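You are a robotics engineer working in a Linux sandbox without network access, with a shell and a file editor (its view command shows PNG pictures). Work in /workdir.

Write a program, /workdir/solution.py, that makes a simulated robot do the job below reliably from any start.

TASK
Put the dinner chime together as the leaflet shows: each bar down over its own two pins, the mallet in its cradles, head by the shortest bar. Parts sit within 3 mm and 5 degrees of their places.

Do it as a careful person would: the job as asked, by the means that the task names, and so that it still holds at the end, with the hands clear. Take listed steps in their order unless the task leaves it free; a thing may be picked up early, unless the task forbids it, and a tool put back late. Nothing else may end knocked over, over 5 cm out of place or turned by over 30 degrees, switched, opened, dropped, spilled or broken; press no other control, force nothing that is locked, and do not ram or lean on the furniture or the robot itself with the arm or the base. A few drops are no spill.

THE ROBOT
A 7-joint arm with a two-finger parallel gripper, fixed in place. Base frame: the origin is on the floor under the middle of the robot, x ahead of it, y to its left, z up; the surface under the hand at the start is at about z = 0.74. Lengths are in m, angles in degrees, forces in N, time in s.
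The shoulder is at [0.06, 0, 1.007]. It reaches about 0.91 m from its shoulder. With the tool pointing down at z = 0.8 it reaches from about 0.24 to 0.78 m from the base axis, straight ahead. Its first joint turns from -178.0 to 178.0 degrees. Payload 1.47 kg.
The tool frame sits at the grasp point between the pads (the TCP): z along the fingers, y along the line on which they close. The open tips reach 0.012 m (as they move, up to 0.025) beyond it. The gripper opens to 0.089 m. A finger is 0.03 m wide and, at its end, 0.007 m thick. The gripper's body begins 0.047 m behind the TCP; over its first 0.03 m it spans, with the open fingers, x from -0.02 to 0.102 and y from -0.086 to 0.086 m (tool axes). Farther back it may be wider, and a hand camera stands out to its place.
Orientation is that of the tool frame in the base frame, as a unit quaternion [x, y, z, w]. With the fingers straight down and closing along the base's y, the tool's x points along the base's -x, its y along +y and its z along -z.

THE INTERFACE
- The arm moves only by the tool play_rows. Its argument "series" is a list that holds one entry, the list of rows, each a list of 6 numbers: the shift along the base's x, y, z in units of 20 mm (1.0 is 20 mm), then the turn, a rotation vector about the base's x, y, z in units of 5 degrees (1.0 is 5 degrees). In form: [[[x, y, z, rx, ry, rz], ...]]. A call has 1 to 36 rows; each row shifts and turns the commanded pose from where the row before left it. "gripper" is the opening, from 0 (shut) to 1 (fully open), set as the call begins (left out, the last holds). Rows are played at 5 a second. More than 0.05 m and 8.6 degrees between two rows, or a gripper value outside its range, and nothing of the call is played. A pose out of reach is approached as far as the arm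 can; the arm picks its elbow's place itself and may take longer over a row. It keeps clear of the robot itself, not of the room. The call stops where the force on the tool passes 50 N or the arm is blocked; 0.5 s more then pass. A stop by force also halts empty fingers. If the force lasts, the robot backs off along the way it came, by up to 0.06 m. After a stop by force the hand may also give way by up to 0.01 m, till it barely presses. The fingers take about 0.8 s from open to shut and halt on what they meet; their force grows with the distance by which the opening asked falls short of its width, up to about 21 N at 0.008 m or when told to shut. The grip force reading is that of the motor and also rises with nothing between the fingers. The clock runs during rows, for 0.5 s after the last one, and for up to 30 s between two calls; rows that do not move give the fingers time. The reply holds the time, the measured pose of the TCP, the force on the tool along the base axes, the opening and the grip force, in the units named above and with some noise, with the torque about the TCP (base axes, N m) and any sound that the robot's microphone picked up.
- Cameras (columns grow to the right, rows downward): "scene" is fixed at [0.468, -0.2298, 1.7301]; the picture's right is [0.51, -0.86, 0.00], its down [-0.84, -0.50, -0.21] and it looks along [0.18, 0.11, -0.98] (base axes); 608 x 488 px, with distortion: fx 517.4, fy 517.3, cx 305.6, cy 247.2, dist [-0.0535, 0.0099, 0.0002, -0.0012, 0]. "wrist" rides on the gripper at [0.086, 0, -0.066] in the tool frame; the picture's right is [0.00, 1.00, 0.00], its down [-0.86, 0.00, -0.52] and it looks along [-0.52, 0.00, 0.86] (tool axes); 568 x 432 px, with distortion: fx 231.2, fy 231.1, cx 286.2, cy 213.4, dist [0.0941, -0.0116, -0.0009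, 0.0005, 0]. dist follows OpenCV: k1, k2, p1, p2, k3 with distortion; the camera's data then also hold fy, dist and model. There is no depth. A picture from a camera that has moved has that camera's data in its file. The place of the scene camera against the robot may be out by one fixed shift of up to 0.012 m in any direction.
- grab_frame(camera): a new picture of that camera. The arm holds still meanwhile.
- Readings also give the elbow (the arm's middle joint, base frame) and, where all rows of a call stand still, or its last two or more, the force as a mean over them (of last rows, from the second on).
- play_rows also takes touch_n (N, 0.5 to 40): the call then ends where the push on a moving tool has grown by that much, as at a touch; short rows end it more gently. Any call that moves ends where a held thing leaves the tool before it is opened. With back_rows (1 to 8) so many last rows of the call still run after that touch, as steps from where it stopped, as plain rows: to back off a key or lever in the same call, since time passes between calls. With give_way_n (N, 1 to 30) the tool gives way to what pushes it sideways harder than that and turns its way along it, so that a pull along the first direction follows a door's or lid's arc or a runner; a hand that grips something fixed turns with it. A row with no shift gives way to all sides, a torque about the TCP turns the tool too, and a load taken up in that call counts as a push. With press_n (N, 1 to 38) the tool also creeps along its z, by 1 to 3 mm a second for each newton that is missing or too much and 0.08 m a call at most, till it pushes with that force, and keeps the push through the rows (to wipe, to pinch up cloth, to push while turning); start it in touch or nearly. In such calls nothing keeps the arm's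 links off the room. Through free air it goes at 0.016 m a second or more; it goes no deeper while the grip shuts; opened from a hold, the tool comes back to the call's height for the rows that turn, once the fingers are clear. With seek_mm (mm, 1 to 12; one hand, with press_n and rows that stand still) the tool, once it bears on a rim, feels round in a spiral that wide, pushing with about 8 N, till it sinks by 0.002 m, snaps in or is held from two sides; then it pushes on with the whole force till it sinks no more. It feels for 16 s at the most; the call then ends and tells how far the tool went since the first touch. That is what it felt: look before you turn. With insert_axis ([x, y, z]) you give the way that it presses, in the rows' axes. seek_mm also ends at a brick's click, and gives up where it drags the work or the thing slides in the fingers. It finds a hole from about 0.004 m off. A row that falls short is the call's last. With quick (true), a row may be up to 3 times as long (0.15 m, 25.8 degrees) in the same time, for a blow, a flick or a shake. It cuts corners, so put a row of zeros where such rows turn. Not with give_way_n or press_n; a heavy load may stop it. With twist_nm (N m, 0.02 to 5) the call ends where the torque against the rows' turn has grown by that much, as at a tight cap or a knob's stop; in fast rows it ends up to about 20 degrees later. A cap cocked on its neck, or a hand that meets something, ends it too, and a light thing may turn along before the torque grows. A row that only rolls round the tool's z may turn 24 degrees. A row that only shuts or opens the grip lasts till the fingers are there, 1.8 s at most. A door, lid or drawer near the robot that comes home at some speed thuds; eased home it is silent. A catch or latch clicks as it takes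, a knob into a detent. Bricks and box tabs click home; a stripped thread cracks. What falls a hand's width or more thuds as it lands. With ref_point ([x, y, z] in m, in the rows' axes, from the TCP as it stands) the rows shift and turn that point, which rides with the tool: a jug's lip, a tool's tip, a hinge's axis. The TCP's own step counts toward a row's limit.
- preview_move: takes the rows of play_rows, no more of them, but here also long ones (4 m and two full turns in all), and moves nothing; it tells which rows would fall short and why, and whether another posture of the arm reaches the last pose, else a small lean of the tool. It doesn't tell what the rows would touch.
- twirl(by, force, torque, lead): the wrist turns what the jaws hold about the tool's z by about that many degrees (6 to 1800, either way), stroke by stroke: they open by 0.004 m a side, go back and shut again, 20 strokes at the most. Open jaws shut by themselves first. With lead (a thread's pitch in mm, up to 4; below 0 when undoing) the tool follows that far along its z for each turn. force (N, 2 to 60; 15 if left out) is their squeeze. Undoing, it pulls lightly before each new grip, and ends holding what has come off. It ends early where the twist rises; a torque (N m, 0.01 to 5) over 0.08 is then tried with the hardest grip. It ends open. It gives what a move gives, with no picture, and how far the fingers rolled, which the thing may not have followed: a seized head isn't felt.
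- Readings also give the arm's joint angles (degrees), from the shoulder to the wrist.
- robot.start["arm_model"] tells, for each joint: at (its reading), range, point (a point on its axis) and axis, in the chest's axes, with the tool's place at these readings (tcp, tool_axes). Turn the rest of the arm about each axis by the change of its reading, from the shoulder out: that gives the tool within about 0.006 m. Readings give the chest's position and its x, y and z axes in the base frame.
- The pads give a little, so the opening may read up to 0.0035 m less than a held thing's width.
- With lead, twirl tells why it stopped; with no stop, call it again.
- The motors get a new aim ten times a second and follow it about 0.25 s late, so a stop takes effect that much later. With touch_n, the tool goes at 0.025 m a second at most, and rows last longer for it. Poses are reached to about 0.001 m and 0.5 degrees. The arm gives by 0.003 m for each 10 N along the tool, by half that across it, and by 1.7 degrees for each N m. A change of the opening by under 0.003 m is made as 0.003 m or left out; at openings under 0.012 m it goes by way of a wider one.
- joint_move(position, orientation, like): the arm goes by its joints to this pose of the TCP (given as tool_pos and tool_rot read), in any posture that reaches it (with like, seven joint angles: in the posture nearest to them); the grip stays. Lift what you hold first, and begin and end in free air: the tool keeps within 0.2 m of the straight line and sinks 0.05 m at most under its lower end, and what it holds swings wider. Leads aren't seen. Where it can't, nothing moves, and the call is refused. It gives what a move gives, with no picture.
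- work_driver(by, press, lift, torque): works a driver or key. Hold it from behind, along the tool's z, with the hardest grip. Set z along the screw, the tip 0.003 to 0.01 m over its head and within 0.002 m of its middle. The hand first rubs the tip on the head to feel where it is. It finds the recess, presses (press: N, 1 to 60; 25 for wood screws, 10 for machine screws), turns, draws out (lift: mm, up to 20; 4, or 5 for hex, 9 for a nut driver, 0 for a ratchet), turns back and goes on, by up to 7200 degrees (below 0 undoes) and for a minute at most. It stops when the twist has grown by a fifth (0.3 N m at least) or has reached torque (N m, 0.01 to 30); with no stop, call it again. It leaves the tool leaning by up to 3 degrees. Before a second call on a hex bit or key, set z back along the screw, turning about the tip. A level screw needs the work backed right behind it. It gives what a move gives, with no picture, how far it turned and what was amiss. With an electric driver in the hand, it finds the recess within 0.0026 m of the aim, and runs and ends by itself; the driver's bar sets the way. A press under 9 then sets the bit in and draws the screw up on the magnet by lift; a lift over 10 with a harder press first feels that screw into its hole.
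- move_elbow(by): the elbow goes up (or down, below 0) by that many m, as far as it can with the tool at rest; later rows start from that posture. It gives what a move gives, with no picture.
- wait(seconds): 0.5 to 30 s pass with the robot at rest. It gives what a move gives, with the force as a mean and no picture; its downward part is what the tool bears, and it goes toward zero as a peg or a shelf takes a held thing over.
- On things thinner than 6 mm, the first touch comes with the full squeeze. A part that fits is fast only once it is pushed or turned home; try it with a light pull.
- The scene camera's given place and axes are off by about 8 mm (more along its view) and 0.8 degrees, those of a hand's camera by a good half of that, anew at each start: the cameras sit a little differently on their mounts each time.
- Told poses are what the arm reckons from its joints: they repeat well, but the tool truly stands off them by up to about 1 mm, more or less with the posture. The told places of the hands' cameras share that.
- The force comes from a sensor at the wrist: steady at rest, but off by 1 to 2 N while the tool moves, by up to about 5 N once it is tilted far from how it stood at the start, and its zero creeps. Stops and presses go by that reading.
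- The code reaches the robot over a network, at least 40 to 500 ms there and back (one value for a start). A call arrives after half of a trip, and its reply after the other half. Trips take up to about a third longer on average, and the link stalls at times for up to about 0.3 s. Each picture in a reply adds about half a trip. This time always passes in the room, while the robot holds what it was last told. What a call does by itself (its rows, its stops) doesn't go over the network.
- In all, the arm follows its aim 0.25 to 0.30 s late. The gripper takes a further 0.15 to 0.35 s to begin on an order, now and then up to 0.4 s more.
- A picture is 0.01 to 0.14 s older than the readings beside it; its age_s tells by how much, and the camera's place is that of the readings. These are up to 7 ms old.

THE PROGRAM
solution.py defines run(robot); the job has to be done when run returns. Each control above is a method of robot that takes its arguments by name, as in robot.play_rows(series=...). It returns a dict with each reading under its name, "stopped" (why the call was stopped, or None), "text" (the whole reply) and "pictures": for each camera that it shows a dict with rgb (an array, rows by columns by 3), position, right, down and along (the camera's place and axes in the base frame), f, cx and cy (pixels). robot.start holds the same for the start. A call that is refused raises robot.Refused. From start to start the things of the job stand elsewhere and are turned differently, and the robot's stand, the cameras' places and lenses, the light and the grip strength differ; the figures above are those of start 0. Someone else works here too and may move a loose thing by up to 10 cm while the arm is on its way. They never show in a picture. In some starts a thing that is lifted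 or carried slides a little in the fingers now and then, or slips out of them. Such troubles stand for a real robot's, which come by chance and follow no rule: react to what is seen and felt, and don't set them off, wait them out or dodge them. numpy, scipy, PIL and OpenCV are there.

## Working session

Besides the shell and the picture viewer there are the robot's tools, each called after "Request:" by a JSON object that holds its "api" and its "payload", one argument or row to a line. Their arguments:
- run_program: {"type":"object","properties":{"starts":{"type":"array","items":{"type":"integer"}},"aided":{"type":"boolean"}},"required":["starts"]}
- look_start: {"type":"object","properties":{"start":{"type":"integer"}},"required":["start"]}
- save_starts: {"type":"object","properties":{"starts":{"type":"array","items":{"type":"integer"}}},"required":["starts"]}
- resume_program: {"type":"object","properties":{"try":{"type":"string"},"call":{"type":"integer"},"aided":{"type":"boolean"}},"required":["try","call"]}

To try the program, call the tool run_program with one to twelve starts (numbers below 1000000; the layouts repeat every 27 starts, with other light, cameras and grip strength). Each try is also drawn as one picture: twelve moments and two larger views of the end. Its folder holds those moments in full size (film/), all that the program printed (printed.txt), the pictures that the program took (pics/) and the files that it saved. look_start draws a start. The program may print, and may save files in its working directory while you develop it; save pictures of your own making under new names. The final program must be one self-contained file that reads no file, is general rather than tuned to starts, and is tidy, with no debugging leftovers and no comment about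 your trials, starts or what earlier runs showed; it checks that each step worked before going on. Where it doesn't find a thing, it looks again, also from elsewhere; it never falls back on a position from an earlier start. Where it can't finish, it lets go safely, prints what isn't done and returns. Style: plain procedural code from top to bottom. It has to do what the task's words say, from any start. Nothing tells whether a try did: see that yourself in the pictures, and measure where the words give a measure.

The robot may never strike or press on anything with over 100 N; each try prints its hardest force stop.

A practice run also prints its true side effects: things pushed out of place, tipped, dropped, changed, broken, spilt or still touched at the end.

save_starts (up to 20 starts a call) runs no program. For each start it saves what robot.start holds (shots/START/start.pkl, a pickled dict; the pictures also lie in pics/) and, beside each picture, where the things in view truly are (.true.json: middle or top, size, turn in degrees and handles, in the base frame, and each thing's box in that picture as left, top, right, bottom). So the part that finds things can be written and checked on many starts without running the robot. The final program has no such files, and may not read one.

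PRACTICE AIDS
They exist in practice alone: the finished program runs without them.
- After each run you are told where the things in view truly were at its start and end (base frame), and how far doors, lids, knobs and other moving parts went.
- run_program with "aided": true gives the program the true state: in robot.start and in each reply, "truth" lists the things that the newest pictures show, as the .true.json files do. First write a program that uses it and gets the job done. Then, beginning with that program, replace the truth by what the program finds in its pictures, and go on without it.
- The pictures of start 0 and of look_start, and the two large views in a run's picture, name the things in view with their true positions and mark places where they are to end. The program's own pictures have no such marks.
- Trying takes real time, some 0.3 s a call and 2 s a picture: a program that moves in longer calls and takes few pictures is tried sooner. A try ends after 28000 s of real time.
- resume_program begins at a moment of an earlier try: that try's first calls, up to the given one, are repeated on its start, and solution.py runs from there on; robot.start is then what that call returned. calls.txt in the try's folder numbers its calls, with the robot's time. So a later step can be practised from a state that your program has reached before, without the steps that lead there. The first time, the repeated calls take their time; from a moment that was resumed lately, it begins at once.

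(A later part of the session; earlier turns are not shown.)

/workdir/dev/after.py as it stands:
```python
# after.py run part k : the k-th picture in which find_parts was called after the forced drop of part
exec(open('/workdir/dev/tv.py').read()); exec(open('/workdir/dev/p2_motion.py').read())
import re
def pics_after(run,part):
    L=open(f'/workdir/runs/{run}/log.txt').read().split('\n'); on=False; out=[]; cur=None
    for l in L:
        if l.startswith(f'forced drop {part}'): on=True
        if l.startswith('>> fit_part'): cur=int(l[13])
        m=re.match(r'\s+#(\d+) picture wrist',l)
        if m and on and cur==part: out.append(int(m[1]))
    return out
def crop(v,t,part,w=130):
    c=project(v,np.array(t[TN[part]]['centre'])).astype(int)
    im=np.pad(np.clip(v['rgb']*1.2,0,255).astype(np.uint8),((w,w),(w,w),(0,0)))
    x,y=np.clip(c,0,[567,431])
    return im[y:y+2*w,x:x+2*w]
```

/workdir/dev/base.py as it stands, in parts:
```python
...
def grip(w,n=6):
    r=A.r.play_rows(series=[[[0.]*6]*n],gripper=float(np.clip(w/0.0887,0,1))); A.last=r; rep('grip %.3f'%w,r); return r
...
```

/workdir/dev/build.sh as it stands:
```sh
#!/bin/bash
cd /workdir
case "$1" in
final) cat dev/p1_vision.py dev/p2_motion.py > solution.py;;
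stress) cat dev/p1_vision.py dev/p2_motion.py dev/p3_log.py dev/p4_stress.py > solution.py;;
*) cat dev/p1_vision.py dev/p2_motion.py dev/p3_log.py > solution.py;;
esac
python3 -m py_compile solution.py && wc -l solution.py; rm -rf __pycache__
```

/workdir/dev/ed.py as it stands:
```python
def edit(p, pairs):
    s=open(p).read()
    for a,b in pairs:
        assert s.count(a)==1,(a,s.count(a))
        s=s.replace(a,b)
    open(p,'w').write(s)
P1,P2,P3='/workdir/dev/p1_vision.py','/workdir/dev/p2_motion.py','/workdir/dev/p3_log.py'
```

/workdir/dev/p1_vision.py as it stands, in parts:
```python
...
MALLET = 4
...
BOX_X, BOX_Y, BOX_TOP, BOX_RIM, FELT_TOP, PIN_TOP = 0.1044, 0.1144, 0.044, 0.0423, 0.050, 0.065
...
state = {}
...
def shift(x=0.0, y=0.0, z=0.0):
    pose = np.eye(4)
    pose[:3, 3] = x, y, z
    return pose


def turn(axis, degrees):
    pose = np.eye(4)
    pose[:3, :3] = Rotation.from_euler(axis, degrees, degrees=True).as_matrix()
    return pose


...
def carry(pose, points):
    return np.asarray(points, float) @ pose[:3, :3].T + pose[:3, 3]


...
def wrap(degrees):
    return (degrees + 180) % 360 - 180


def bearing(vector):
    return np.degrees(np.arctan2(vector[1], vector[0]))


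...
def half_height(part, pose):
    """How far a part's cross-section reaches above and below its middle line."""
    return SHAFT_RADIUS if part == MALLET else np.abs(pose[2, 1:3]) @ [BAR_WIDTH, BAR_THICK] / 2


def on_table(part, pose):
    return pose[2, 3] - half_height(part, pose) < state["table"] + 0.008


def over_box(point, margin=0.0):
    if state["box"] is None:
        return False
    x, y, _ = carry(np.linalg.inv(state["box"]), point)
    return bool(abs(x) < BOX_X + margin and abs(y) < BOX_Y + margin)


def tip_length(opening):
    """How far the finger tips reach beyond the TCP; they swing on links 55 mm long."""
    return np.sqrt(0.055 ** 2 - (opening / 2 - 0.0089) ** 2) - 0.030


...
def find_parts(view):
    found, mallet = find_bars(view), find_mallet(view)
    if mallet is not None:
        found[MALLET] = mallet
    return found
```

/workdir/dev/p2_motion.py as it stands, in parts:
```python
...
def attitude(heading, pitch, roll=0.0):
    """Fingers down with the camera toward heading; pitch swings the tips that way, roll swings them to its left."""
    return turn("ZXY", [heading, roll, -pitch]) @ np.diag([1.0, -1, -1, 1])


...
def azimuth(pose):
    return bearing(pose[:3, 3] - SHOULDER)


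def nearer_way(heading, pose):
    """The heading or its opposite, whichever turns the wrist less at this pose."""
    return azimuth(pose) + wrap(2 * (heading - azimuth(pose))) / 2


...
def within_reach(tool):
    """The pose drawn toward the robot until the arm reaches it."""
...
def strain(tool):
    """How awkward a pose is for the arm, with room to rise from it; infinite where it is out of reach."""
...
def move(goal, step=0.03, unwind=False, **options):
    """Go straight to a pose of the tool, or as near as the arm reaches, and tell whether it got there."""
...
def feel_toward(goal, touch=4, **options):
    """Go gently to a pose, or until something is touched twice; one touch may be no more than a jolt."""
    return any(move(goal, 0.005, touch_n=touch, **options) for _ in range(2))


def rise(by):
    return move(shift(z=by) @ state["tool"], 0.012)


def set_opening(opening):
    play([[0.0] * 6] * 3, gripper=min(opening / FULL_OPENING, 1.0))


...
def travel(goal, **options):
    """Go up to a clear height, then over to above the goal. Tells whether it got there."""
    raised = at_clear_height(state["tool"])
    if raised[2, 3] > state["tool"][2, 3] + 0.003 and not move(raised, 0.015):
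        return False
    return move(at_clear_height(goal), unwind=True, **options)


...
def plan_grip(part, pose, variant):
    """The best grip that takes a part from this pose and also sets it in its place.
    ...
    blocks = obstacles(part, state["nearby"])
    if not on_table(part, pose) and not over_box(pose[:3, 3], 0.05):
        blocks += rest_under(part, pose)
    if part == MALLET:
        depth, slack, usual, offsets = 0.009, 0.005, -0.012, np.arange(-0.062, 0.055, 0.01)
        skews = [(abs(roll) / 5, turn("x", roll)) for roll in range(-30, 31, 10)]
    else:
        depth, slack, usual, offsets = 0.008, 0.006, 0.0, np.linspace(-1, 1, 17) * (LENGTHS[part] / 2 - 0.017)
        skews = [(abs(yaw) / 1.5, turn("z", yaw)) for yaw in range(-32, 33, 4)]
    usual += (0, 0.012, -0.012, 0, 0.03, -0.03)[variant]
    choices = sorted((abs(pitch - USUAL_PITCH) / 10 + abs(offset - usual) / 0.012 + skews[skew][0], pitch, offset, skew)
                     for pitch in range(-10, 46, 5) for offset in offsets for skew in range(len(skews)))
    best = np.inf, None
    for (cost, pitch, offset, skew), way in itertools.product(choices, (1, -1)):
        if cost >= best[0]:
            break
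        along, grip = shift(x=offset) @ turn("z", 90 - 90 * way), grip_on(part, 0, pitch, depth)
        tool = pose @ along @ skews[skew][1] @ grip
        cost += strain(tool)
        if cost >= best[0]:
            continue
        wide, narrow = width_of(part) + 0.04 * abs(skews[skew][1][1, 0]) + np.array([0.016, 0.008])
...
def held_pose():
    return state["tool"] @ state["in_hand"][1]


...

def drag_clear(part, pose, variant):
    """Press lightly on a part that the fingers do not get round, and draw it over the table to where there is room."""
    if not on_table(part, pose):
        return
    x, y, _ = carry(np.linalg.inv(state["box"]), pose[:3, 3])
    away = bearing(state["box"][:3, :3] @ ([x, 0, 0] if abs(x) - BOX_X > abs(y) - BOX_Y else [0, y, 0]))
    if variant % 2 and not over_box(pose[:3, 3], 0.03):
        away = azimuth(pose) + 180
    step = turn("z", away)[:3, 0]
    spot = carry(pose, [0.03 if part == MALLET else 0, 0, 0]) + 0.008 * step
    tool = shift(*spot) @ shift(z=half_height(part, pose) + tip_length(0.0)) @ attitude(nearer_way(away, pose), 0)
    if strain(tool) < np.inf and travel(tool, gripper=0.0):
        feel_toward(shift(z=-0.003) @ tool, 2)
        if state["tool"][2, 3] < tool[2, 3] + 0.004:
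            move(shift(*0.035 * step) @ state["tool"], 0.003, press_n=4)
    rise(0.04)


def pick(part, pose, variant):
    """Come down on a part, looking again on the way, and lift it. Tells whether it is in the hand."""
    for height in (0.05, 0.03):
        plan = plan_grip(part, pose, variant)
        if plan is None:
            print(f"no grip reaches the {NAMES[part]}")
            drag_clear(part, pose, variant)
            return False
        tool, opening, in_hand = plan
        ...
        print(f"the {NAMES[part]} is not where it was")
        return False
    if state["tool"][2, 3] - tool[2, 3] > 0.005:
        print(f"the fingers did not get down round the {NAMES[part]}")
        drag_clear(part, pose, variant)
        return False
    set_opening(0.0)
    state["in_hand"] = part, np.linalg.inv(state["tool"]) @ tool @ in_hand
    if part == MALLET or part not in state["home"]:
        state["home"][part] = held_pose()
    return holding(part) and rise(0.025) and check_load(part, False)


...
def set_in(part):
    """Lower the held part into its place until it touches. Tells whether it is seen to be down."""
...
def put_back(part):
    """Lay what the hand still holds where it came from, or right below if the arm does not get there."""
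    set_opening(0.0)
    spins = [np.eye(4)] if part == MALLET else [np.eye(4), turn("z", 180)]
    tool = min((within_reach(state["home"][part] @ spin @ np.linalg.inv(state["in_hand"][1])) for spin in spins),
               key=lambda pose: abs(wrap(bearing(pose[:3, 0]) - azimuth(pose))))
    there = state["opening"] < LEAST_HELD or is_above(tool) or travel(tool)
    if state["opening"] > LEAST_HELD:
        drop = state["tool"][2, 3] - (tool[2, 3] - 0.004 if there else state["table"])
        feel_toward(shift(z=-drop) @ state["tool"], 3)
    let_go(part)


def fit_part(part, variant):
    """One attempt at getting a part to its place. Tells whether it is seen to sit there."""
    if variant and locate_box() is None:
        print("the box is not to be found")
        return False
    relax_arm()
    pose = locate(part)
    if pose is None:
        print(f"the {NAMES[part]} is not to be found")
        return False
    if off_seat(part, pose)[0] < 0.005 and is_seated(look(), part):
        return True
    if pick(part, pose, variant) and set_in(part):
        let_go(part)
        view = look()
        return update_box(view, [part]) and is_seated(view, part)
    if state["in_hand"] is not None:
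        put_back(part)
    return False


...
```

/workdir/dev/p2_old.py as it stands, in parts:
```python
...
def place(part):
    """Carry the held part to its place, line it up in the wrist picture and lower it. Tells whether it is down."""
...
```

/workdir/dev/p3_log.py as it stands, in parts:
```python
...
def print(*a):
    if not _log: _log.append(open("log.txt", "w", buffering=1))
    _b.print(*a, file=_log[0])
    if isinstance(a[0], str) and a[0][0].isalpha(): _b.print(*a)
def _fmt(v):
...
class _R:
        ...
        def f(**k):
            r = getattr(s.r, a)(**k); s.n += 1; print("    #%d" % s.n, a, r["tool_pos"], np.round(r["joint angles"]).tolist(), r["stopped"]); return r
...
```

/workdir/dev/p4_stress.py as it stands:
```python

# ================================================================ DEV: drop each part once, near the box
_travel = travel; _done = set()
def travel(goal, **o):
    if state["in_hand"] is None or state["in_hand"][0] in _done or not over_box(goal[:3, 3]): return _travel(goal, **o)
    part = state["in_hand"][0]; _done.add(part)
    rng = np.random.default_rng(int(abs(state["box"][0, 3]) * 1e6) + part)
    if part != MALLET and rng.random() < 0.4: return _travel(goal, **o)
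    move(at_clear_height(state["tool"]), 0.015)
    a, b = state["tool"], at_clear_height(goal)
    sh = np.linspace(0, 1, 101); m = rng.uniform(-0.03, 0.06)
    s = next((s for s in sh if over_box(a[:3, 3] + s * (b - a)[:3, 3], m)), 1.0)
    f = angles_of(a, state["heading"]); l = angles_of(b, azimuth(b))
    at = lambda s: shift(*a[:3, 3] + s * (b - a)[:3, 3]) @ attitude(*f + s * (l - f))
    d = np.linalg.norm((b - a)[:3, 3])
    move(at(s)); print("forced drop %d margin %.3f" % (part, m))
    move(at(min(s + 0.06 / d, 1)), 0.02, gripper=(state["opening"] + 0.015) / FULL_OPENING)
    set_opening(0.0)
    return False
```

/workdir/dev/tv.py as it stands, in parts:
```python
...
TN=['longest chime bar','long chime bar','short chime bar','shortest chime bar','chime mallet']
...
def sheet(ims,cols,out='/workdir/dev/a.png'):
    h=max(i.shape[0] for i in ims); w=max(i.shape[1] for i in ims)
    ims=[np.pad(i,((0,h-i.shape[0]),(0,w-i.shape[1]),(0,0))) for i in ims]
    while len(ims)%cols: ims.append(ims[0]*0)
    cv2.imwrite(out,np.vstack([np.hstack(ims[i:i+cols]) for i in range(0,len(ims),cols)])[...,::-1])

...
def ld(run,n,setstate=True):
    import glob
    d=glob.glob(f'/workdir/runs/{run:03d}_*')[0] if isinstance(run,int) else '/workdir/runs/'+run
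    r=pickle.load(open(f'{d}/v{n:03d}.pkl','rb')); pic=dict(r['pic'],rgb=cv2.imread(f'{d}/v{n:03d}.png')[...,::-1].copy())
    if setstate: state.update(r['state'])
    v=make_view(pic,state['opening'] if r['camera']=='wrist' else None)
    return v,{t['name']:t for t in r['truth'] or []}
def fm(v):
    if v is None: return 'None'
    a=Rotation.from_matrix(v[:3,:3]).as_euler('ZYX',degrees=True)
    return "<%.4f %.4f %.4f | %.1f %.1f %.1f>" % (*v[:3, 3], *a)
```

Request:
{"api": "run_program", "payload": {
  "starts": [0,11,19,24,25,26,27,29,31,33,35,37],
  "aided": true
}}

```text
start 0: the program ran to its end; ended at 1137 s after 587 calls; force stops 0; side effects: none; picture: runs/011_start0/film.png
truly, at the start (base frame, m): dinner chime box middle [0.637, -0.178, 0.772], turned -91.0 degrees; longest chime bar middle [0.697, -0.474, 0.756], turned -86.0 degrees; long chime bar middle [0.683, 0.01, 0.756], turned -111.0 degrees; short chime bar middle [0.692, -0.404, 0.756], turned -86.0 degrees; shortest chime bar middle [0.708, 0.075, 0.756], turned -111.0 degrees; chime mallet middle [0.439, -0.37, 0.75], turned 79.0 degrees; right bar rest middle [0.65, -0.442, 0.754], turned -86.0 degrees
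truly, at the end (base frame, m): dinner chime box middle [0.637, -0.178, 0.772], turned -91.0 degrees; longest chime bar middle [0.659, -0.109, 0.794], turned -91.0 degrees; long chime bar middle [0.66, -0.141, 0.798], turned 89.0 degrees; short chime bar middle [0.658, -0.201, 0.794], turned 89.0 degrees; shortest chime bar middle [0.657, -0.248, 0.794], turned -91.0 degrees; chime mallet middle [0.545, -0.175, 0.8], turned -91.0 degrees
forced drop 0 margin -0.019
the longest bar slipped out of the fingers
forced drop 1 margin -0.024
the long bar slipped out of the fingers
no grip reaches the long bar
no grip reaches the long bar
no grip reaches the long bar
no grip reaches the long bar
no grip reaches the long bar
forced drop 2 margin 0.030
the short bar slipped out of the fingers
no grip reaches the short bar
the fingers did not get down round the short bar
the fingers did not get down round the short bar
forced drop 3 margin 0.008
the shortest bar slipped out of the fingers
the shortest bar slipped out of the fingers
the fingers did not get down round the shortest bar
the shortest bar or the box is not to be seen
forced drop 4 margin -0.012
the mallet slipped out of the fingers
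the mallet does not go down
the mallet does not go down
the mallet slipped out of the fingers
the mallet or the box is not to be seen
the mallet is not where it was
no grip reaches the long bar
no grip reaches the long bar
no grip reaches the long bar
no grip reaches the long bar
no grip reaches the long bar
no grip reaches the long bar
the mallet or the box is not to be seen
the mallet is not where it was
no grip reaches the long bar
no grip reaches the long bar
no grip reaches the long bar
no grip reaches the long bar
no grip reaches the long bar
no grip reaches the long bar
not done: long bar

start 11: the program ran to its end; ended at 284 s after 172 calls; force stops 0; side effects: none; picture: runs/011_start11/film.png
truly, at the start (base frame, m): dinner chime box middle [0.698, -0.171, 0.772], turned 83.0 degrees; longest chime bar middle [0.718, -0.446, 0.756], turned -79.0 degrees; long chime bar middle [0.664, 0.039, 0.756], turned -111.0 degrees; short chime bar middle [0.704, -0.377, 0.756], turned -79.0 degrees; shortest chime bar middle [0.689, 0.104, 0.756], turned -111.0 degrees; chime mallet middle [0.442, -0.486, 0.75], turned -105.0 degrees; left bar rest middle [0.676, 0.072, 0.746], turned -111.0 degrees
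truly, at the end (base frame, m): dinner chime box middle [0.699, -0.17, 0.772], turned 82.0 degrees; longest chime bar middle [0.671, -0.236, 0.794], turned -98.0 degrees; long chime bar middle [0.677, -0.191, 0.794], turned -98.0 degrees; short chime bar middle [0.683, -0.144, 0.794], turned -98.0 degrees; shortest chime bar middle [0.689, -0.1, 0.794], turned -98.0 degrees; chime mallet middle [0.79, -0.182, 0.8], turned 82.0 degrees
forced drop 0 margin -0.007
the longest bar slipped out of the fingers
forced drop 4 margin 0.042
the mallet slipped out of the fingers
the dinner chime is together

start 19: the program ran to its end; ended at 439 s after 243 calls; force stops 0; side effects: none; picture: runs/011_start19/film.png
truly, at the start (base frame, m): dinner chime box middle [0.575, -0.274, 0.772], turned -84.0 degrees; longest chime bar middle [0.684, -0.541, 0.756], turned -77.0 degrees; long chime bar middle [0.611, -0.052, 0.756], turned -84.0 degrees; short chime bar middle [0.669, -0.473, 0.756], turned -77.0 degrees; shortest chime bar middle [0.604, 0.018, 0.756], turned -84.0 degrees; chime mallet middle [0.396, -0.491, 0.75], turned -39.0 degrees
truly, at the end (base frame, m): dinner chime box middle [0.575, -0.272, 0.772], turned -84.0 degrees; longest chime bar middle [0.588, -0.201, 0.794], turned -84.0 degrees; long chime bar middle [0.593, -0.246, 0.794], turned -84.0 degrees; short chime bar middle [0.597, -0.292, 0.794], turned 96.0 degrees; shortest chime bar middle [0.602, -0.338, 0.794], turned -84.0 degrees; chime mallet middle [0.484, -0.283, 0.8], turned -84.0 degrees
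forced drop 0 margin -0.012
the longest bar slipped out of the fingers
no grip reaches the longest bar
no grip reaches the longest bar
forced drop 2 margin 0.000
the short bar slipped out of the fingers
forced drop 3 margin 0.041
the shortest bar slipped out of the fingers
no grip reaches the shortest bar
forced drop 4 margin 0.050
the mallet slipped out of the fingers
the dinner chime is together

start 24: the program ran to its end; ended at 591 s after 256 calls; force stops 0; side effects: none; picture: runs/011_start24/film.png
truly, at the start (base frame, m): dinner chime box middle [0.594, -0.183, 0.772], turned 7.0 degrees; longest chime bar middle [0.64, -0.43, 0.756], turned -90.0 degrees; long chime bar middle [0.502, 0.022, 0.756], turned -75.0 degrees; short chime bar middle [0.64, -0.36, 0.756], turned -90.0 degrees; shortest chime bar middle [0.484, 0.09, 0.756], turned -75.0 degrees; chime mallet middle [0.586, -0.604, 0.75], turned 118.0 degrees; left bar rest middle [0.493, 0.056, 0.746], turned -75.0 degrees
truly, at the end (base frame, m): dinner chime box middle [0.594, -0.183, 0.772], turned 7.0 degrees; longest chime bar middle [0.523, -0.172, 0.794], turned -173.0 degrees; long chime bar middle [0.569, -0.167, 0.794], turned -173.0 degrees; short chime bar middle [0.614, -0.161, 0.794], turned -173.0 degrees; shortest chime bar middle [0.661, -0.156, 0.794], turned -173.0 degrees; chime mallet middle [0.607, -0.274, 0.8], turned 7.0 degrees; left bar rest middle [0.482, 0.07, 0.746], turned -73.0 degrees
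the longest bar slipped out of the fingers
forced drop 1 margin -0.010
the long bar slipped out of the fingers
forced drop 3 margin 0.055
the shortest bar slipped out of the fingers
no grip reaches the shortest bar
the shortest bar slipped out of the fingers
forced drop 4 margin -0.015
the mallet slipped out of the fingers
the dinner chime is together

start 25: the program ran to its end; ended at 520 s after 277 calls; force stops 0; side effects: none; picture: runs/011_start25/film.png
truly, at the start (base frame, m): dinner chime box middle [0.604, -0.187, 0.772], turned -83.0 degrees; longest chime bar middle [0.646, -0.469, 0.756], turned -99.0 degrees; long chime bar middle [0.654, 0.046, 0.756], turned -90.0 degrees; short chime bar middle [0.658, -0.399, 0.756], turned -99.0 degrees; shortest chime bar middle [0.654, 0.116, 0.756], turned -90.0 degrees; chime mallet middle [0.378, -0.434, 0.75], turned 135.0 degrees
truly, at the end (base frame, m): dinner chime box middle [0.604, -0.187, 0.772], turned -83.0 degrees; longest chime bar middle [0.616, -0.116, 0.794], turned -83.0 degrees; long chime bar middle [0.622, -0.161, 0.794], turned 97.0 degrees; short chime bar middle [0.627, -0.207, 0.794], turned -83.0 degrees; shortest chime bar middle [0.633, -0.253, 0.794], turned 97.0 degrees; chime mallet middle [0.513, -0.197, 0.8], turned -83.0 degrees
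forced drop 1 margin -0.006
the long bar slipped out of the fingers
the shortest bar slipped out of the fingers
no grip reaches the shortest bar
the shortest bar slipped out of the fingers
forced drop 4 margin 0.011
the mallet slipped out of the fingers
the mallet cannot be set in as it lies in the hand
the dinner chime is together

start 26: the program ran to its end; ended at 433 s after 261 calls; force stops 0; side effects: none; picture: runs/011_start26/film.png
truly, at the start (base frame, m): dinner chime box middle [0.617, -0.172, 0.772], turned -86.0 degrees; longest chime bar middle [0.642, -0.453, 0.756], turned -52.0 degrees; long chime bar middle [0.68, 0.031, 0.756], turned -65.0 degrees; short chime bar middle [0.599, -0.398, 0.756], turned -52.0 degrees; shortest chime bar middle [0.65, 0.095, 0.756], turned -65.0 degrees; chime mallet middle [0.54, -0.514, 0.763], turned -52.0 degrees
truly, at the end (base frame, m): dinner chime box middle [0.555, -0.177, 0.772], turned -90.0 degrees; longest chime bar middle [0.576, -0.108, 0.794], turned -90.0 degrees; long chime bar middle [0.576, -0.154, 0.794], turned 90.0 degrees; short chime bar middle [0.576, -0.2, 0.794], turned -90.0 degrees; shortest chime bar middle [0.576, -0.246, 0.794], turned -90.0 degrees; chime mallet middle [0.464, -0.178, 0.8], turned -90.0 degrees
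forced drop 1 margin 0.046
the long bar slipped out of the fingers
forced drop 2 margin 0.057
the short bar slipped out of the fingers
the fingers did not get down round the short bar
forced drop 3 margin -0.022
the shortest bar slipped out of the fingers
the shortest bar cannot be set in as it lies in the hand
forced drop 4 margin 0.006
the mallet slipped out of the fingers
the dinner chime is together

start 27: the program ran to its end; ended at 1724 s after 1057 calls; force stops 0; side effects: none; picture: runs/011_start27/film.png
truly, at the start (base frame, m): dinner chime box middle [0.637, -0.178, 0.772], turned -91.0 degrees; longest chime bar middle [0.697, -0.474, 0.756], turned -86.0 degrees; long chime bar middle [0.683, 0.009, 0.756], turned -111.0 degrees; short chime bar middle [0.692, -0.404, 0.756], turned -86.0 degrees; shortest chime bar middle [0.708, 0.075, 0.756], turned -111.0 degrees; chime mallet middle [0.439, -0.37, 0.75], turned 79.0 degrees
truly, at the end (base frame, m): dinner chime box middle [0.637, -0.178, 0.772], turned -91.0 degrees; longest chime bar middle [0.659, -0.109, 0.794], turned 89.0 degrees; long chime bar middle [0.658, -0.156, 0.794], turned 89.0 degrees; short chime bar middle [0.657, -0.202, 0.794], turned 89.0 degrees; shortest chime bar middle [0.657, -0.248, 0.794], turned -91.0 degrees; chime mallet middle [0.546, -0.178, 0.8], turned -91.0 degrees
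forced drop 0 margin -0.025
the longest bar slipped out of the fingers
no grip reaches the longest bar
no grip reaches the longest bar
no grip reaches the longest bar
no grip reaches the longest bar
no grip reaches the longest bar
forced drop 1 margin 0.054
the long bar slipped out of the fingers
forced drop 2 margin 0.043
the short bar slipped out of the fingers
the short bar is not where it was
the short bar does not go down
the short bar does not go down
the short bar does not go down
the short bar does not go down
forced drop 3 margin -0.003
the shortest bar slipped out of the fingers
forced drop 4 margin -0.001
the mallet slipped out of the fingers
no grip reaches the longest bar
no grip reaches the longest bar
no grip reaches the longest bar
no grip reaches the longest bar
no grip reaches the longest bar
the short bar does not go down
the short bar does not go down
the short bar does not come into line
the short bar does not go down
the short bar does not go down
the short bar does not go down
the dinner chime is together

start 29: the program ran to its end; ended at 498 s after 294 calls; force stops 0; side effects: none; picture: runs/011_start29/film.png
truly, at the start (base frame, m): dinner chime box middle [0.715, -0.226, 0.772], turned -88.0 degrees; longest chime bar middle [0.683, -0.494, 0.756], turned -98.0 degrees; long chime bar middle [0.654, -0.045, 0.756], turned -100.0 degrees; short chime bar middle [0.693, -0.425, 0.756], turned -98.0 degrees; shortest chime bar middle [0.666, 0.024, 0.756], turned -100.0 degrees; chime mallet middle [0.568, -0.462, 0.763], turned -98.0 degrees; right bar rest middle [0.643, -0.453, 0.754], turned -98.0 degrees
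truly, at the end (base frame, m): dinner chime box middle [0.715, -0.226, 0.772], turned -88.0 degrees; longest chime bar middle [0.734, -0.156, 0.794], turned -88.0 degrees; long chime bar middle [0.735, -0.203, 0.794], turned -89.0 degrees; short chime bar middle [0.736, -0.248, 0.794], turned -88.0 degrees; shortest chime bar middle [0.738, -0.294, 0.794], turned -88.0 degrees; chime mallet middle [0.623, -0.23, 0.8], turned -88.0 degrees
the longest bar slipped out of the fingers
forced drop 1 margin -0.000
the long bar slipped out of the fingers
no grip reaches the long bar
forced drop 2 margin -0.026
the short bar slipped out of the fingers
forced drop 3 margin -0.021
the shortest bar slipped out of the fingers
no grip reaches the shortest bar
forced drop 4 margin 0.026
the mallet slipped out of the fingers
the dinner chime is together

start 31: the program ran to its end; ended at 523 s after 276 calls; force stops 0; side effects: none; picture: runs/011_start31/film.png
truly, at the start (base frame, m): dinner chime box middle [0.603, -0.185, 0.772], turned -85.0 degrees; longest chime bar middle [0.702, -0.429, 0.756], turned -85.0 degrees; long chime bar middle [0.602, 0.035, 0.756], turned -119.0 degrees; short chime bar middle [0.696, -0.36, 0.756], turned -85.0 degrees; shortest chime bar middle [0.635, 0.097, 0.756], turned -119.0 degrees; chime mallet middle [0.583, -0.425, 0.763], turned -85.0 degrees; left bar rest middle [0.619, 0.066, 0.746], turned -119.0 degrees
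truly, at the end (base frame, m): dinner chime box middle [0.603, -0.185, 0.772], turned -85.0 degrees; longest chime bar middle [0.618, -0.114, 0.794], turned -85.0 degrees; long chime bar middle [0.621, -0.16, 0.794], turned -85.0 degrees; short chime bar middle [0.626, -0.206, 0.794], turned -86.0 degrees; shortest chime bar middle [0.629, -0.253, 0.794], turned -85.0 degrees; chime mallet middle [0.511, -0.192, 0.8], turned -85.0 degrees
forced drop 1 margin 0.017
the long bar slipped out of the fingers
no grip reaches the long bar
no grip reaches the long bar
forced drop 2 margin 0.034
the short bar slipped out of the fingers
no grip reaches the short bar
forced drop 3 margin 0.014
the shortest bar slipped out of the fingers
no grip reaches the shortest bar
no grip reaches the shortest bar
forced drop 4 margin 0.017
the mallet slipped out of the fingers
no grip reaches the mallet
the dinner chime is together

start 33: the program ran to its end; ended at 398 s after 256 calls; force stops 0; side effects: none; picture: runs/011_start33/film.png
truly, at the start (base frame, m): dinner chime box middle [0.53, -0.321, 0.772], turned -90.0 degrees; longest chime bar middle [0.624, -0.598, 0.756], turned -107.0 degrees; long chime bar middle [0.499, -0.143, 0.756], turned -99.0 degrees; short chime bar middle [0.645, -0.531, 0.756], turned -107.0 degrees; shortest chime bar middle [0.51, -0.074, 0.756], turned -99.0 degrees; chime mallet middle [0.358, -0.553, 0.75], turned 97.0 degrees
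truly, at the end (base frame, m): dinner chime box middle [0.53, -0.321, 0.772], turned -90.0 degrees; longest chime bar middle [0.55, -0.251, 0.794], turned -90.0 degrees; long chime bar middle [0.551, -0.298, 0.794], turned -90.0 degrees; short chime bar middle [0.55, -0.343, 0.794], turned 90.0 degrees; shortest chime bar middle [0.55, -0.39, 0.794], turned -90.0 degrees; chime mallet middle [0.438, -0.319, 0.8], turned -91.0 degrees
forced drop 2 margin -0.016
the short bar slipped out of the fingers
forced drop 3 margin 0.056
the shortest bar slipped out of the fingers
the shortest bar is not where it was
forced drop 4 margin 0.038
the mallet slipped out of the fingers
the mallet or the box is not to be seen
the dinner chime is together

start 35: the program ran to its end; ended at 362 s after 208 calls; force stops 0; side effects: none; picture: runs/011_start35/film.png
truly, at the start (base frame, m): dinner chime box middle [0.564, -0.171, 0.772], turned -81.0 degrees; longest chime bar middle [0.578, -0.426, 0.756], turned -92.0 degrees; long chime bar middle [0.653, 0.038, 0.756], turned -126.0 degrees; short chime bar middle [0.58, -0.356, 0.756], turned -92.0 degrees; shortest chime bar middle [0.695, 0.095, 0.756], turned -126.0 degrees; chime mallet middle [0.46, -0.406, 0.763], turned -92.0 degrees; right bar rest middle [0.534, -0.389, 0.754], turned -92.0 degrees
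truly, at the end (base frame, m): dinner chime box middle [0.56, -0.163, 0.772], turned -84.0 degrees; longest chime bar middle [0.573, -0.093, 0.794], turned -84.0 degrees; long chime bar middle [0.578, -0.138, 0.794], turned -83.0 degrees; short chime bar middle [0.582, -0.183, 0.794], turned 96.0 degrees; shortest chime bar middle [0.588, -0.23, 0.794], turned -84.0 degrees; chime mallet middle [0.469, -0.175, 0.8], turned -84.0 degrees
forced drop 2 margin 0.003
the short bar slipped out of the fingers
no grip reaches the short bar
forced drop 4 margin 0.011
the mallet slipped out of the fingers
the mallet cannot be set in as it lies in the hand
the dinner chime is together

start 37: the program ran to its end; ended at 556 s after 265 calls; force stops 0; side effects: none; picture: runs/011_start37/film.png
truly, at the start (base frame, m): dinner chime box middle [0.587, -0.182, 0.772], turned -94.0 degrees; longest chime bar middle [0.608, -0.453, 0.756], turned -67.0 degrees; long chime bar middle [0.649, 0.043, 0.756], turned -58.0 degrees; short chime bar middle [0.58, -0.389, 0.756], turned -67.0 degrees; shortest chime bar middle [0.613, 0.103, 0.756], turned -58.0 degrees; chime mallet middle [0.493, -0.486, 0.763], turned -67.0 degrees; left bar rest middle [0.631, 0.073, 0.746], turned -58.0 degrees
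truly, at the end (base frame, m): dinner chime box middle [0.588, -0.182, 0.772], turned -94.0 degrees; longest chime bar middle [0.613, -0.114, 0.794], turned -93.0 degrees; long chime bar middle [0.61, -0.16, 0.794], turned -93.0 degrees; short chime bar middle [0.607, -0.206, 0.794], turned -94.0 degrees; shortest chime bar middle [0.604, -0.253, 0.794], turned 86.0 degrees; chime mallet middle [0.496, -0.178, 0.8], turned -94.0 degrees
forced drop 0 margin 0.037
the longest bar slipped out of the fingers
no grip reaches the longest bar
the fingers did not get down round the longest bar
the fingers did not get down round the longest bar
forced drop 1 margin -0.011
the long bar slipped out of the fingers
forced drop 3 margin 0.033
the shortest bar slipped out of the fingers
no grip reaches the shortest bar
forced drop 4 margin 0.049
the mallet slipped out of the fingers
the dinner chime is together
```

```bash
cd /workdir; cat > /tmp/a.py <<'E'
exec(open('/workdir/dev/after.py').read())
ims=[]
def track(run,part):
    last=None;o=[]
    for n in pics_after(run,part):
        v,t=ld(run,n)
        if TN[part] not in t: continue
        q=t[TN[part]]; key=(q['centre'],q['yaw'],q['tilt'])
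        if last is None or np.abs(np.array(last[0])-key[0]).max()>.004: o.append((n,)+key); last=key
    print(run,part,o[:12])
for run,part in (('011_start27',0),('011_start27',2),('011_start0',4),('011_start0',1)):
    track(run,part); ns=pics_after(run,part)
    for n in (ns[1],ns[min(6,len(ns)-1)]):
        v,t=ld(run,n)
        ims.append(cv2.resize(crop(v,t,part,170),(360,360)) if TN[part] in t else np.zeros((360,360,3),np.uint8))
sheet(ims,4)
E
python3 /tmp/a.py; grep -n "TRUTH dinner" runs/011_start35/log.txt; grep -n -B12 "cannot be set" runs/011_start25/log.txt runs/011_start35/log.txt -h | grep -E "plan_grip|in_hand|TRUTH|cannot" | cut -c1-170
```

```text
011_start27 0 [(32, [0.673, -0.216, 0.798], 89.0, 139), (973, [0.678, -0.216, 0.798], 89.0, 139), (986, [0.684, -0.217, 0.798], 89.0, 139), (1003, [0.689, -0.217, 0.798], 89.0, 139), (1016, [0.689, -0.214, 0.82], 93.0, 138), (1019, [0.66, -0.108, 0.827], 89.0, 176), (1021, [0.658, -0.109, 0.811], 89.0, 178), (1024, [0.659, -0.109, 0.795], 89.0, 180)]
011_start27 2 [(137, [0.707, -0.329, 0.77], 75.0, 180), (140, [0.657, -0.202, 0.828], 89.0, 179), (143, [0.657, -0.202, 0.816], 89.0, 180), (148, [0.657, -0.202, 0.821], 89.0, 180), (151, [0.657, -0.201, 0.816], 89.0, 180), (156, [0.657, -0.202, 0.821], 89.0, 180), (159, [0.658, -0.201, 0.816], 89.0, 180), (166, [0.657, -0.202, 0.821], 89.0, 180), (176, [0.691, -0.404, 0.756], 94.0, 180), (188, [0.691, -0.405, 0.781], 94.0, 180), (191, [0.656, -0.201, 0.831], 89.0, 179), (194, [0.658, -0.201, 0.817], 89.0, 180)]
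011_start0 4 [(333, [0.478, -0.123, 0.775], 172.0, 120), (345, [0.478, -0.124, 0.8], 172.0, 117), (348, [0.545, -0.176, 0.84], -91.0, 119), (350, [0.545, -0.176, 0.82], -91.0, 119), (353, [0.546, -0.177, 0.8], -91.0, 119), (355, [0.545, -0.177, 0.816], -91.0, 119), (357, [0.546, -0.18, 0.82], -91.0, 119), (362, [0.546, -0.18, 0.8], -91.0, 119), (364, [0.546, -0.18, 0.805], -91.0, 119), (366, [0.546, -0.177, 0.82], -91.0, 119), (369, [0.546, -0.176, 0.8], -91.0, 118), (381, [0.481, -0.124, 0.776], 172.0, 114)]
011_start0 1 [(85, [0.66, -0.141, 0.798], 89.0, 139)]
1:      TRUTH dinner chime box ([0.564, -0.171, 0.772], -81.0, 0)
212:      TRUTH dinner chime box ([0.56, -0.163, 0.772], -84.0, 0)
542-      TRUTH chime mallet ([0.513, -0.197, 0.811], -83.0, 8)
543-  measure_in_hand = True (-0.0040, 0.0007, 0.0116) tip -26.7 <0.5129 -0.1961 0.8186 | -82.4 -5.4 -0.3> (0.3s)
548-      TRUTH chime mallet ([0.513, -0.198, 0.813], -83.0, 9)
549-  measure_in_hand = True (-0.0032, 0.0008, 0.0108) tip -27.2 <0.5131 -0.1972 0.8222 | -82.8 -0.5 0.1> (0.2s)
551:the mallet cannot be set in as it lies in the hand
398-      TRUTH chime mallet ([0.491, -0.278, 0.813], -70.0, 117)
399-  measure_in_hand = True (-0.0318, 0.0001, 0.0042) tip 35.5 <0.4887 -0.2722 0.7901 | -70.6 3.1 0.0> (0.0s)
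406-      TRUTH chime mallet ([0.469, -0.178, 0.863], -84.0, 117)
407-  measure_in_hand = True (-0.0286, -0.0002, -0.0014) tip 38.7 <0.4683 -0.1736 0.8458 | -84.4 3.1 -0.3> (0.5s)
409:the mallet cannot be set in as it lies in the hand
```

View /workdir/dev/a.png

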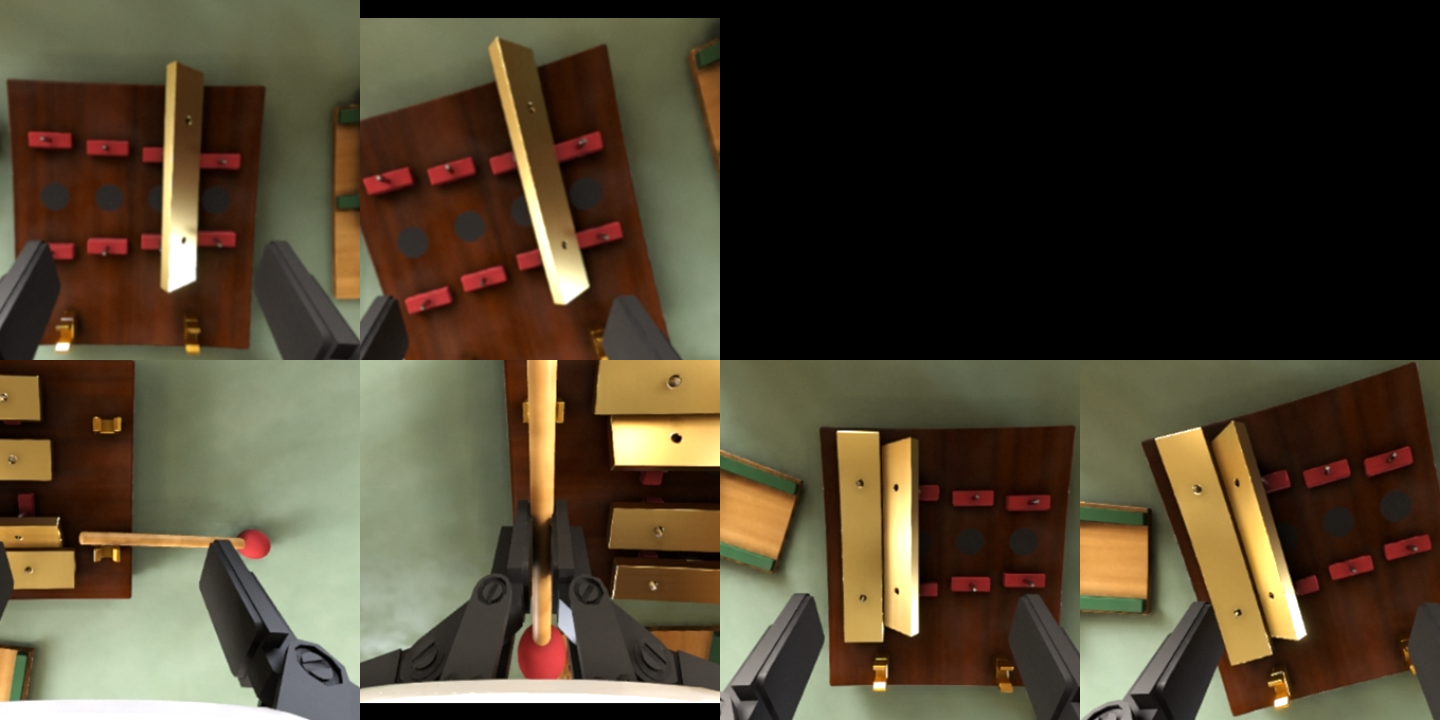

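```bash
cd /workdir; sed -n 190,213p runs/011_start35/log.txt | cut -c1-175; echo; grep -n -E "TRUTH left|drag_clear|forced|press_n" runs/011_start24/log.txt | cut -c1-170
```

```text
      TRUTH chime mallet ([0.46, -0.406, 0.763], -93.0, 9)
  update_box = True <0.5636 -0.1715 0.7398 | -81.5 0.0 0.0> (0.0s)
    #80 t150 rows7 {'gripper': 1.0} <0.5563 -0.2208 0.9005 | 6.8 25.0 0.1> F [-0.24, -0.09, 0.15] op 0.0888 J [-45, 8, 18, 127, 25, 27, -55] 
    #81 picture wrist
  update_box = True <0.5642 -0.1713 0.7402 | -81.5 0.0 0.0> (0.0s)
  find_parts = {1:<0.5814 -0.1453 0.7954 | 8.9 0.2 0.3>, 2:<0.5849 -0.3068 0.7513 | 177.0 -0.1 22.5>, 0:<0.5743 -0.1001 0.7949 | 8.3 -0.2 -0.1>, 4:<0.4927 -0.4207 0.7719 | -12
  off_seat = (0.1232, 0.0434)  (0.0s)
>> pick (2, <0.5849 -0.3068 0.7513 | 177.0 -0.1 22.5>, 1)
  plan_grip = None  (2.6s)
no grip reaches the short bar
>> drag_clear (2, <0.5849 -0.3068 0.7513 | 177.0 -0.1 22.5>, 1)
    #82 t159 rows10 {'gripper': 0.0} <0.5777 -0.3028 0.8486 | -30.3 -0.2 -0.3> F [-0.12, -0.33, 0.01] op 0.0 J [-34, 32, 4, 93, -3, 55, 2] 
    #83 t163 rows16 {'touch_n': 2.0} <0.5779 -0.3022 0.7828 | -30.3 -0.1 0.2> F [-0.24, 0.17, 0.17] op 0.0 J [-34, 38, 4, 95, -3, 47, 2] 
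    #84 t166 rows14 {'press_n': 4.0} <0.5498 -0.2893 0.7735 | -30.5 0.5 0.3> F [3.4, -5.87, 3.84] op 0.0 J [-34, 33, 4, 105, -3, 41, 2] 
    #85 t168 rows6 {} <0.5481 -0.2842 0.8090 | -30.3 -0.2 0.3> F [-0.21, 0.0, 0.14] op 0.0 J [-34, 29, 4, 105, -2, 46, 1] 
  drag_clear = None  (0.1s)
  pick = False  (2.7s)
  fit_part = False  (5.8s)
>> fit_part (2, 2)
    #86 t170 rows6 {} <0.5480 -0.2847 0.8493 | -30.3 -0.2 0.3> F [-0.31, 0.27, 0.18] op 0.0 J [-34, 26, 4, 103, -2, 52, 1] 
    #87 t172 rows7 {'gripper': 1.0} <0.5362 -0.1614 0.8801 | -18.7 25.0 -0.2> F [-0.38, 0.34, 0.15] op 0.0888 J [-28, 2, 9, 141, -1, 12, 1] 
    #88 picture wrist
      TRUTH dinner chime box ([0.56, -0.163, 0.772], -84.0, 0)
      TRUTH longest chime bar ([0.573, -0.093, 0.794], -84.0, 0)

7:      TRUTH left bar rest ([0.493, 0.056, 0.746], -75.0, 0)
185:forced drop 1 margin -0.010
368:forced drop 3 margin 0.055
382:      TRUTH left bar rest ([0.491, 0.06, 0.746], -74.0, 0)
397:>> drag_clear (3, <0.5415 -0.0286 0.7394 | 36.4 1.8 7.4>, 1)
402:    #183 t436 rows14 {'press_n': 4.0} <0.5008 -0.0261 0.7738 | -3.1 0.5 0.1> F [1.59, -0.17, 3.02] op 0.0 J [-18, 15, 14, 135, -7, 30, 5] 
404:  drag_clear = None  (0.1s)
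412:      TRUTH left bar rest ([0.484, 0.067, 0.746], -73.0, 0)
433:      TRUTH left bar rest ([0.483, 0.07, 0.746], -73.0, 0)
544:forced drop 4 margin -0.015
```

```bash
cd /workdir; cat > /tmp/e.py <<'E'
exec(open('/workdir/dev/ed.py').read())
s=open(P2).read()
a=s.index('def drag_clear'); b=s.index('def pick(')
s=s[:a]+'''def drag_clear(part, pose, variant):
    """Press lightly on a fallen part that the fingers do not get round, and draw it to where there is room."""
    x, y, _ = carry(np.linalg.inv(state["box"]), pose[:3, 3])
    if on_table(part, pose) and variant % 2 and not over_box(pose[:3, 3], 0.07):
        away = azimuth(pose) + 180
    elif on_table(part, pose):
        away = bearing(state["box"][:3, :3] @ ([x, 0, 0] if abs(x) - BOX_X > abs(y) - BOX_Y else [0, y, 0]))
    elif is_canted(part, pose):
        away = bearing(pose[:3, 1] * pose[2, 1])
    else:
        return
    step = turn("z", away)[:3, 0]
    spot = carry(pose, [0.03 if part == MALLET else 0, 0, 0]) + 0.008 * step
    tool = shift(*spot) @ shift(z=half_height(part, pose) + tip_length(0.0)) @ attitude(nearer_way(away, pose), 0)
    if strain(tool) < np.inf and travel(tool, gripper=0.0):
        feel_toward(shift(z=-0.003) @ tool, 2)
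        if state["tool"][2, 3] < tool[2, 3] + 0.004:
            move(shift(*0.035 * step) @ state["tool"], 0.003, press_n=4)
        rise(0.04)


'''+s[b:]
open(P2,'w').write(s)
edit(P1,[('''def over_box(point''','''def is_canted(part, pose):
    """Whether a bar has one long edge raised."""
    return part != MALLET and abs(pose[2, 1]) > 0.2


def over_box(point''')])
edit(P2,[
('''        skews = [(abs(yaw) / 1.5, turn("z", yaw)) for yaw in range(-32, 33, 4)]
''','''        skews = [(abs(yaw) / 1.5, turn("z", yaw)) for yaw in range(-32, 33, 4)]
    if is_canted(part, pose):
        cant = np.degrees(np.arcsin(pose[2, 1]))
        skews = [(abs(roll) / 4, turn("x", roll) @ shift(z=-abs(roll) / 6000))
                 for roll in np.linspace(-cant, cant, 9)]
'''),
('''    if part == MALLET or part not in state["home"]:
        state["home"][part] = held_pose()
''','''    state["home"].setdefault(part, held_pose())
'''),
('''    """Lay what the hand still holds where it came from, or right below if the arm does not get there."""
    set_opening(0.0)
    spins = [np.eye(4)] if part == MALLET else [np.eye(4), turn("z", 180)]
    tool = min((within_reach(state["home"][part] @ spin @ np.linalg.inv(state["in_hand"][1])) for spin in spins),
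               key=lambda pose: abs(wrap(bearing(pose[:3, 0]) - azimuth(pose))))
''','''    """Lay what the hand still holds where it first lay, or right below if the arm does not get there."""
    set_opening(0.0)
    tools = [state["home"][part] @ turn("z", spin) @ np.linalg.inv(state["in_hand"][1]) for spin in (0, 180)]
    tool = within_reach(min(tools, key=lambda pose: abs(wrap(bearing(pose[:3, 0]) - azimuth(pose)))))
'''),
('''    if pick(part, pose, variant) and set_in(part):
''','''    if pick(part, pose, variant) and not is_canted(part, pose) and set_in(part):
'''),
('''    """One attempt at getting a part to its place. Tells whether it is seen to sit there."""
''','''    """One attempt at getting a part to its place. Tells whether it is seen to sit there.

    A bar that was taken up canted, and any part that does not go in, is laid down for a fresh grip.
    """
'''),
])
E
python3 /tmp/e.py; cat > /tmp/a.py <<'E'
exec(open('/workdir/dev/after.py').read())
for run,part in (('011_start27',0),('011_start0',1),('010_start19',1),('010_start0',1),('010_start24',3),('010_start25',3),('010_start11',1)):
    v,t=ld(run,pics_after(run,part)[1]); f=find_parts(v); state['nearby']=f
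    t0=time.time(); p=plan_grip(part,f[part],1); print(run,fm(f[part]),p and (fm(p[0]),p[1]),'%.1f'%(time.time()-t0))
E
python3 /tmp/a.py
```

```text
011_start27 <0.6720 -0.2165 0.7984 | -1.0 0.3 39.7> ('<0.6515 -0.2220 0.8204 | -10.0 -23.1 -158.3>', np.float64(0.048)) 0.4
011_start0 <0.6605 -0.1399 0.7981 | -1.3 0.3 -34.3> None 0.9
010_start19 <0.5993 -0.2323 0.7980 | -173.6 -0.4 35.0> None 1.2
010_start0 <0.6982 -0.0462 0.7527 | -13.1 -0.5 21.2> ('<0.6460 -0.0341 0.7686 | -13.1 -15.5 -180.0>', np.float64(0.048)) 0.9
010_start24 <0.6373 -0.1013 0.7968 | 90.4 6.7 19.8> ('<0.6442 -0.0917 0.8209 | 81.8 -16.8 -159.5>', np.float64(0.048)) 0.3
010_start25 <0.6423 -0.1265 0.8050 | -173.1 -0.9 -18.7> ('<0.6285 -0.1282 0.8284 | 6.9 -24.1 -180.0>', np.float64(0.048)) 0.8
010_start11 <0.6759 -0.0632 0.7886 | -3.5 1.4 -20.2> ('<0.6881 -0.0569 0.8076 | 5.5 -22.0 158.2>', np.float64(0.048)) 0.0
```

```bash
cd /workdir; python3 - <<'E'
exec(open('/workdir/dev/ed.py').read())
edit(P3,[('if isinstance(a[0], str) and a[0][0].isalpha(): _b.print(*a)','if isinstance(a[0], str) and a[0].startswith(("not done", "the dinner")): _b.print(*a)')])
E
cat > dev/score.py <<'E'
import sys,glob,re,os
K=[('slipped','S'),('forced drop','D'),('no grip','g'),('did not get down','b'),('not where it was','w'),('not to be found','F'),('not to be seen','v'),('does not go down','d'),('cannot be set','c'),('come into line','l'),('refused','R'),('keeps its','P')]
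for pat in sys.argv[1:]:
  for d in sorted(glob.glob('/workdir/runs/'+pat+'*'),key=lambda s:(s[:-len(s.split('_')[-1])],int(s.split('start')[-1]))):
    if not os.path.exists(d+'/log.txt'): continue
    L=open(d+'/log.txt').read().split('\n'); o=''; last=None
    for l in L:
        if l.startswith('>> fit_part'):
            o+=(' %s:'%l[13] if l[13]!=last else ','); last=l[13]
        elif l.startswith('>> drag'): o+='~'
        elif 'out of reach' in l: o+='O'
        elif 'left the tool' in l: o+='L'
        elif l and l[0].isalpha(): o+=next((c for k,c in K if k in l),' '+l[:24] if l.startswith('not') else ' OK' if l.startswith('the dinner') else '?')
    print(os.path.basename(d),o)
E
dev/build.sh stress
```

```text
1189 solution.py
```

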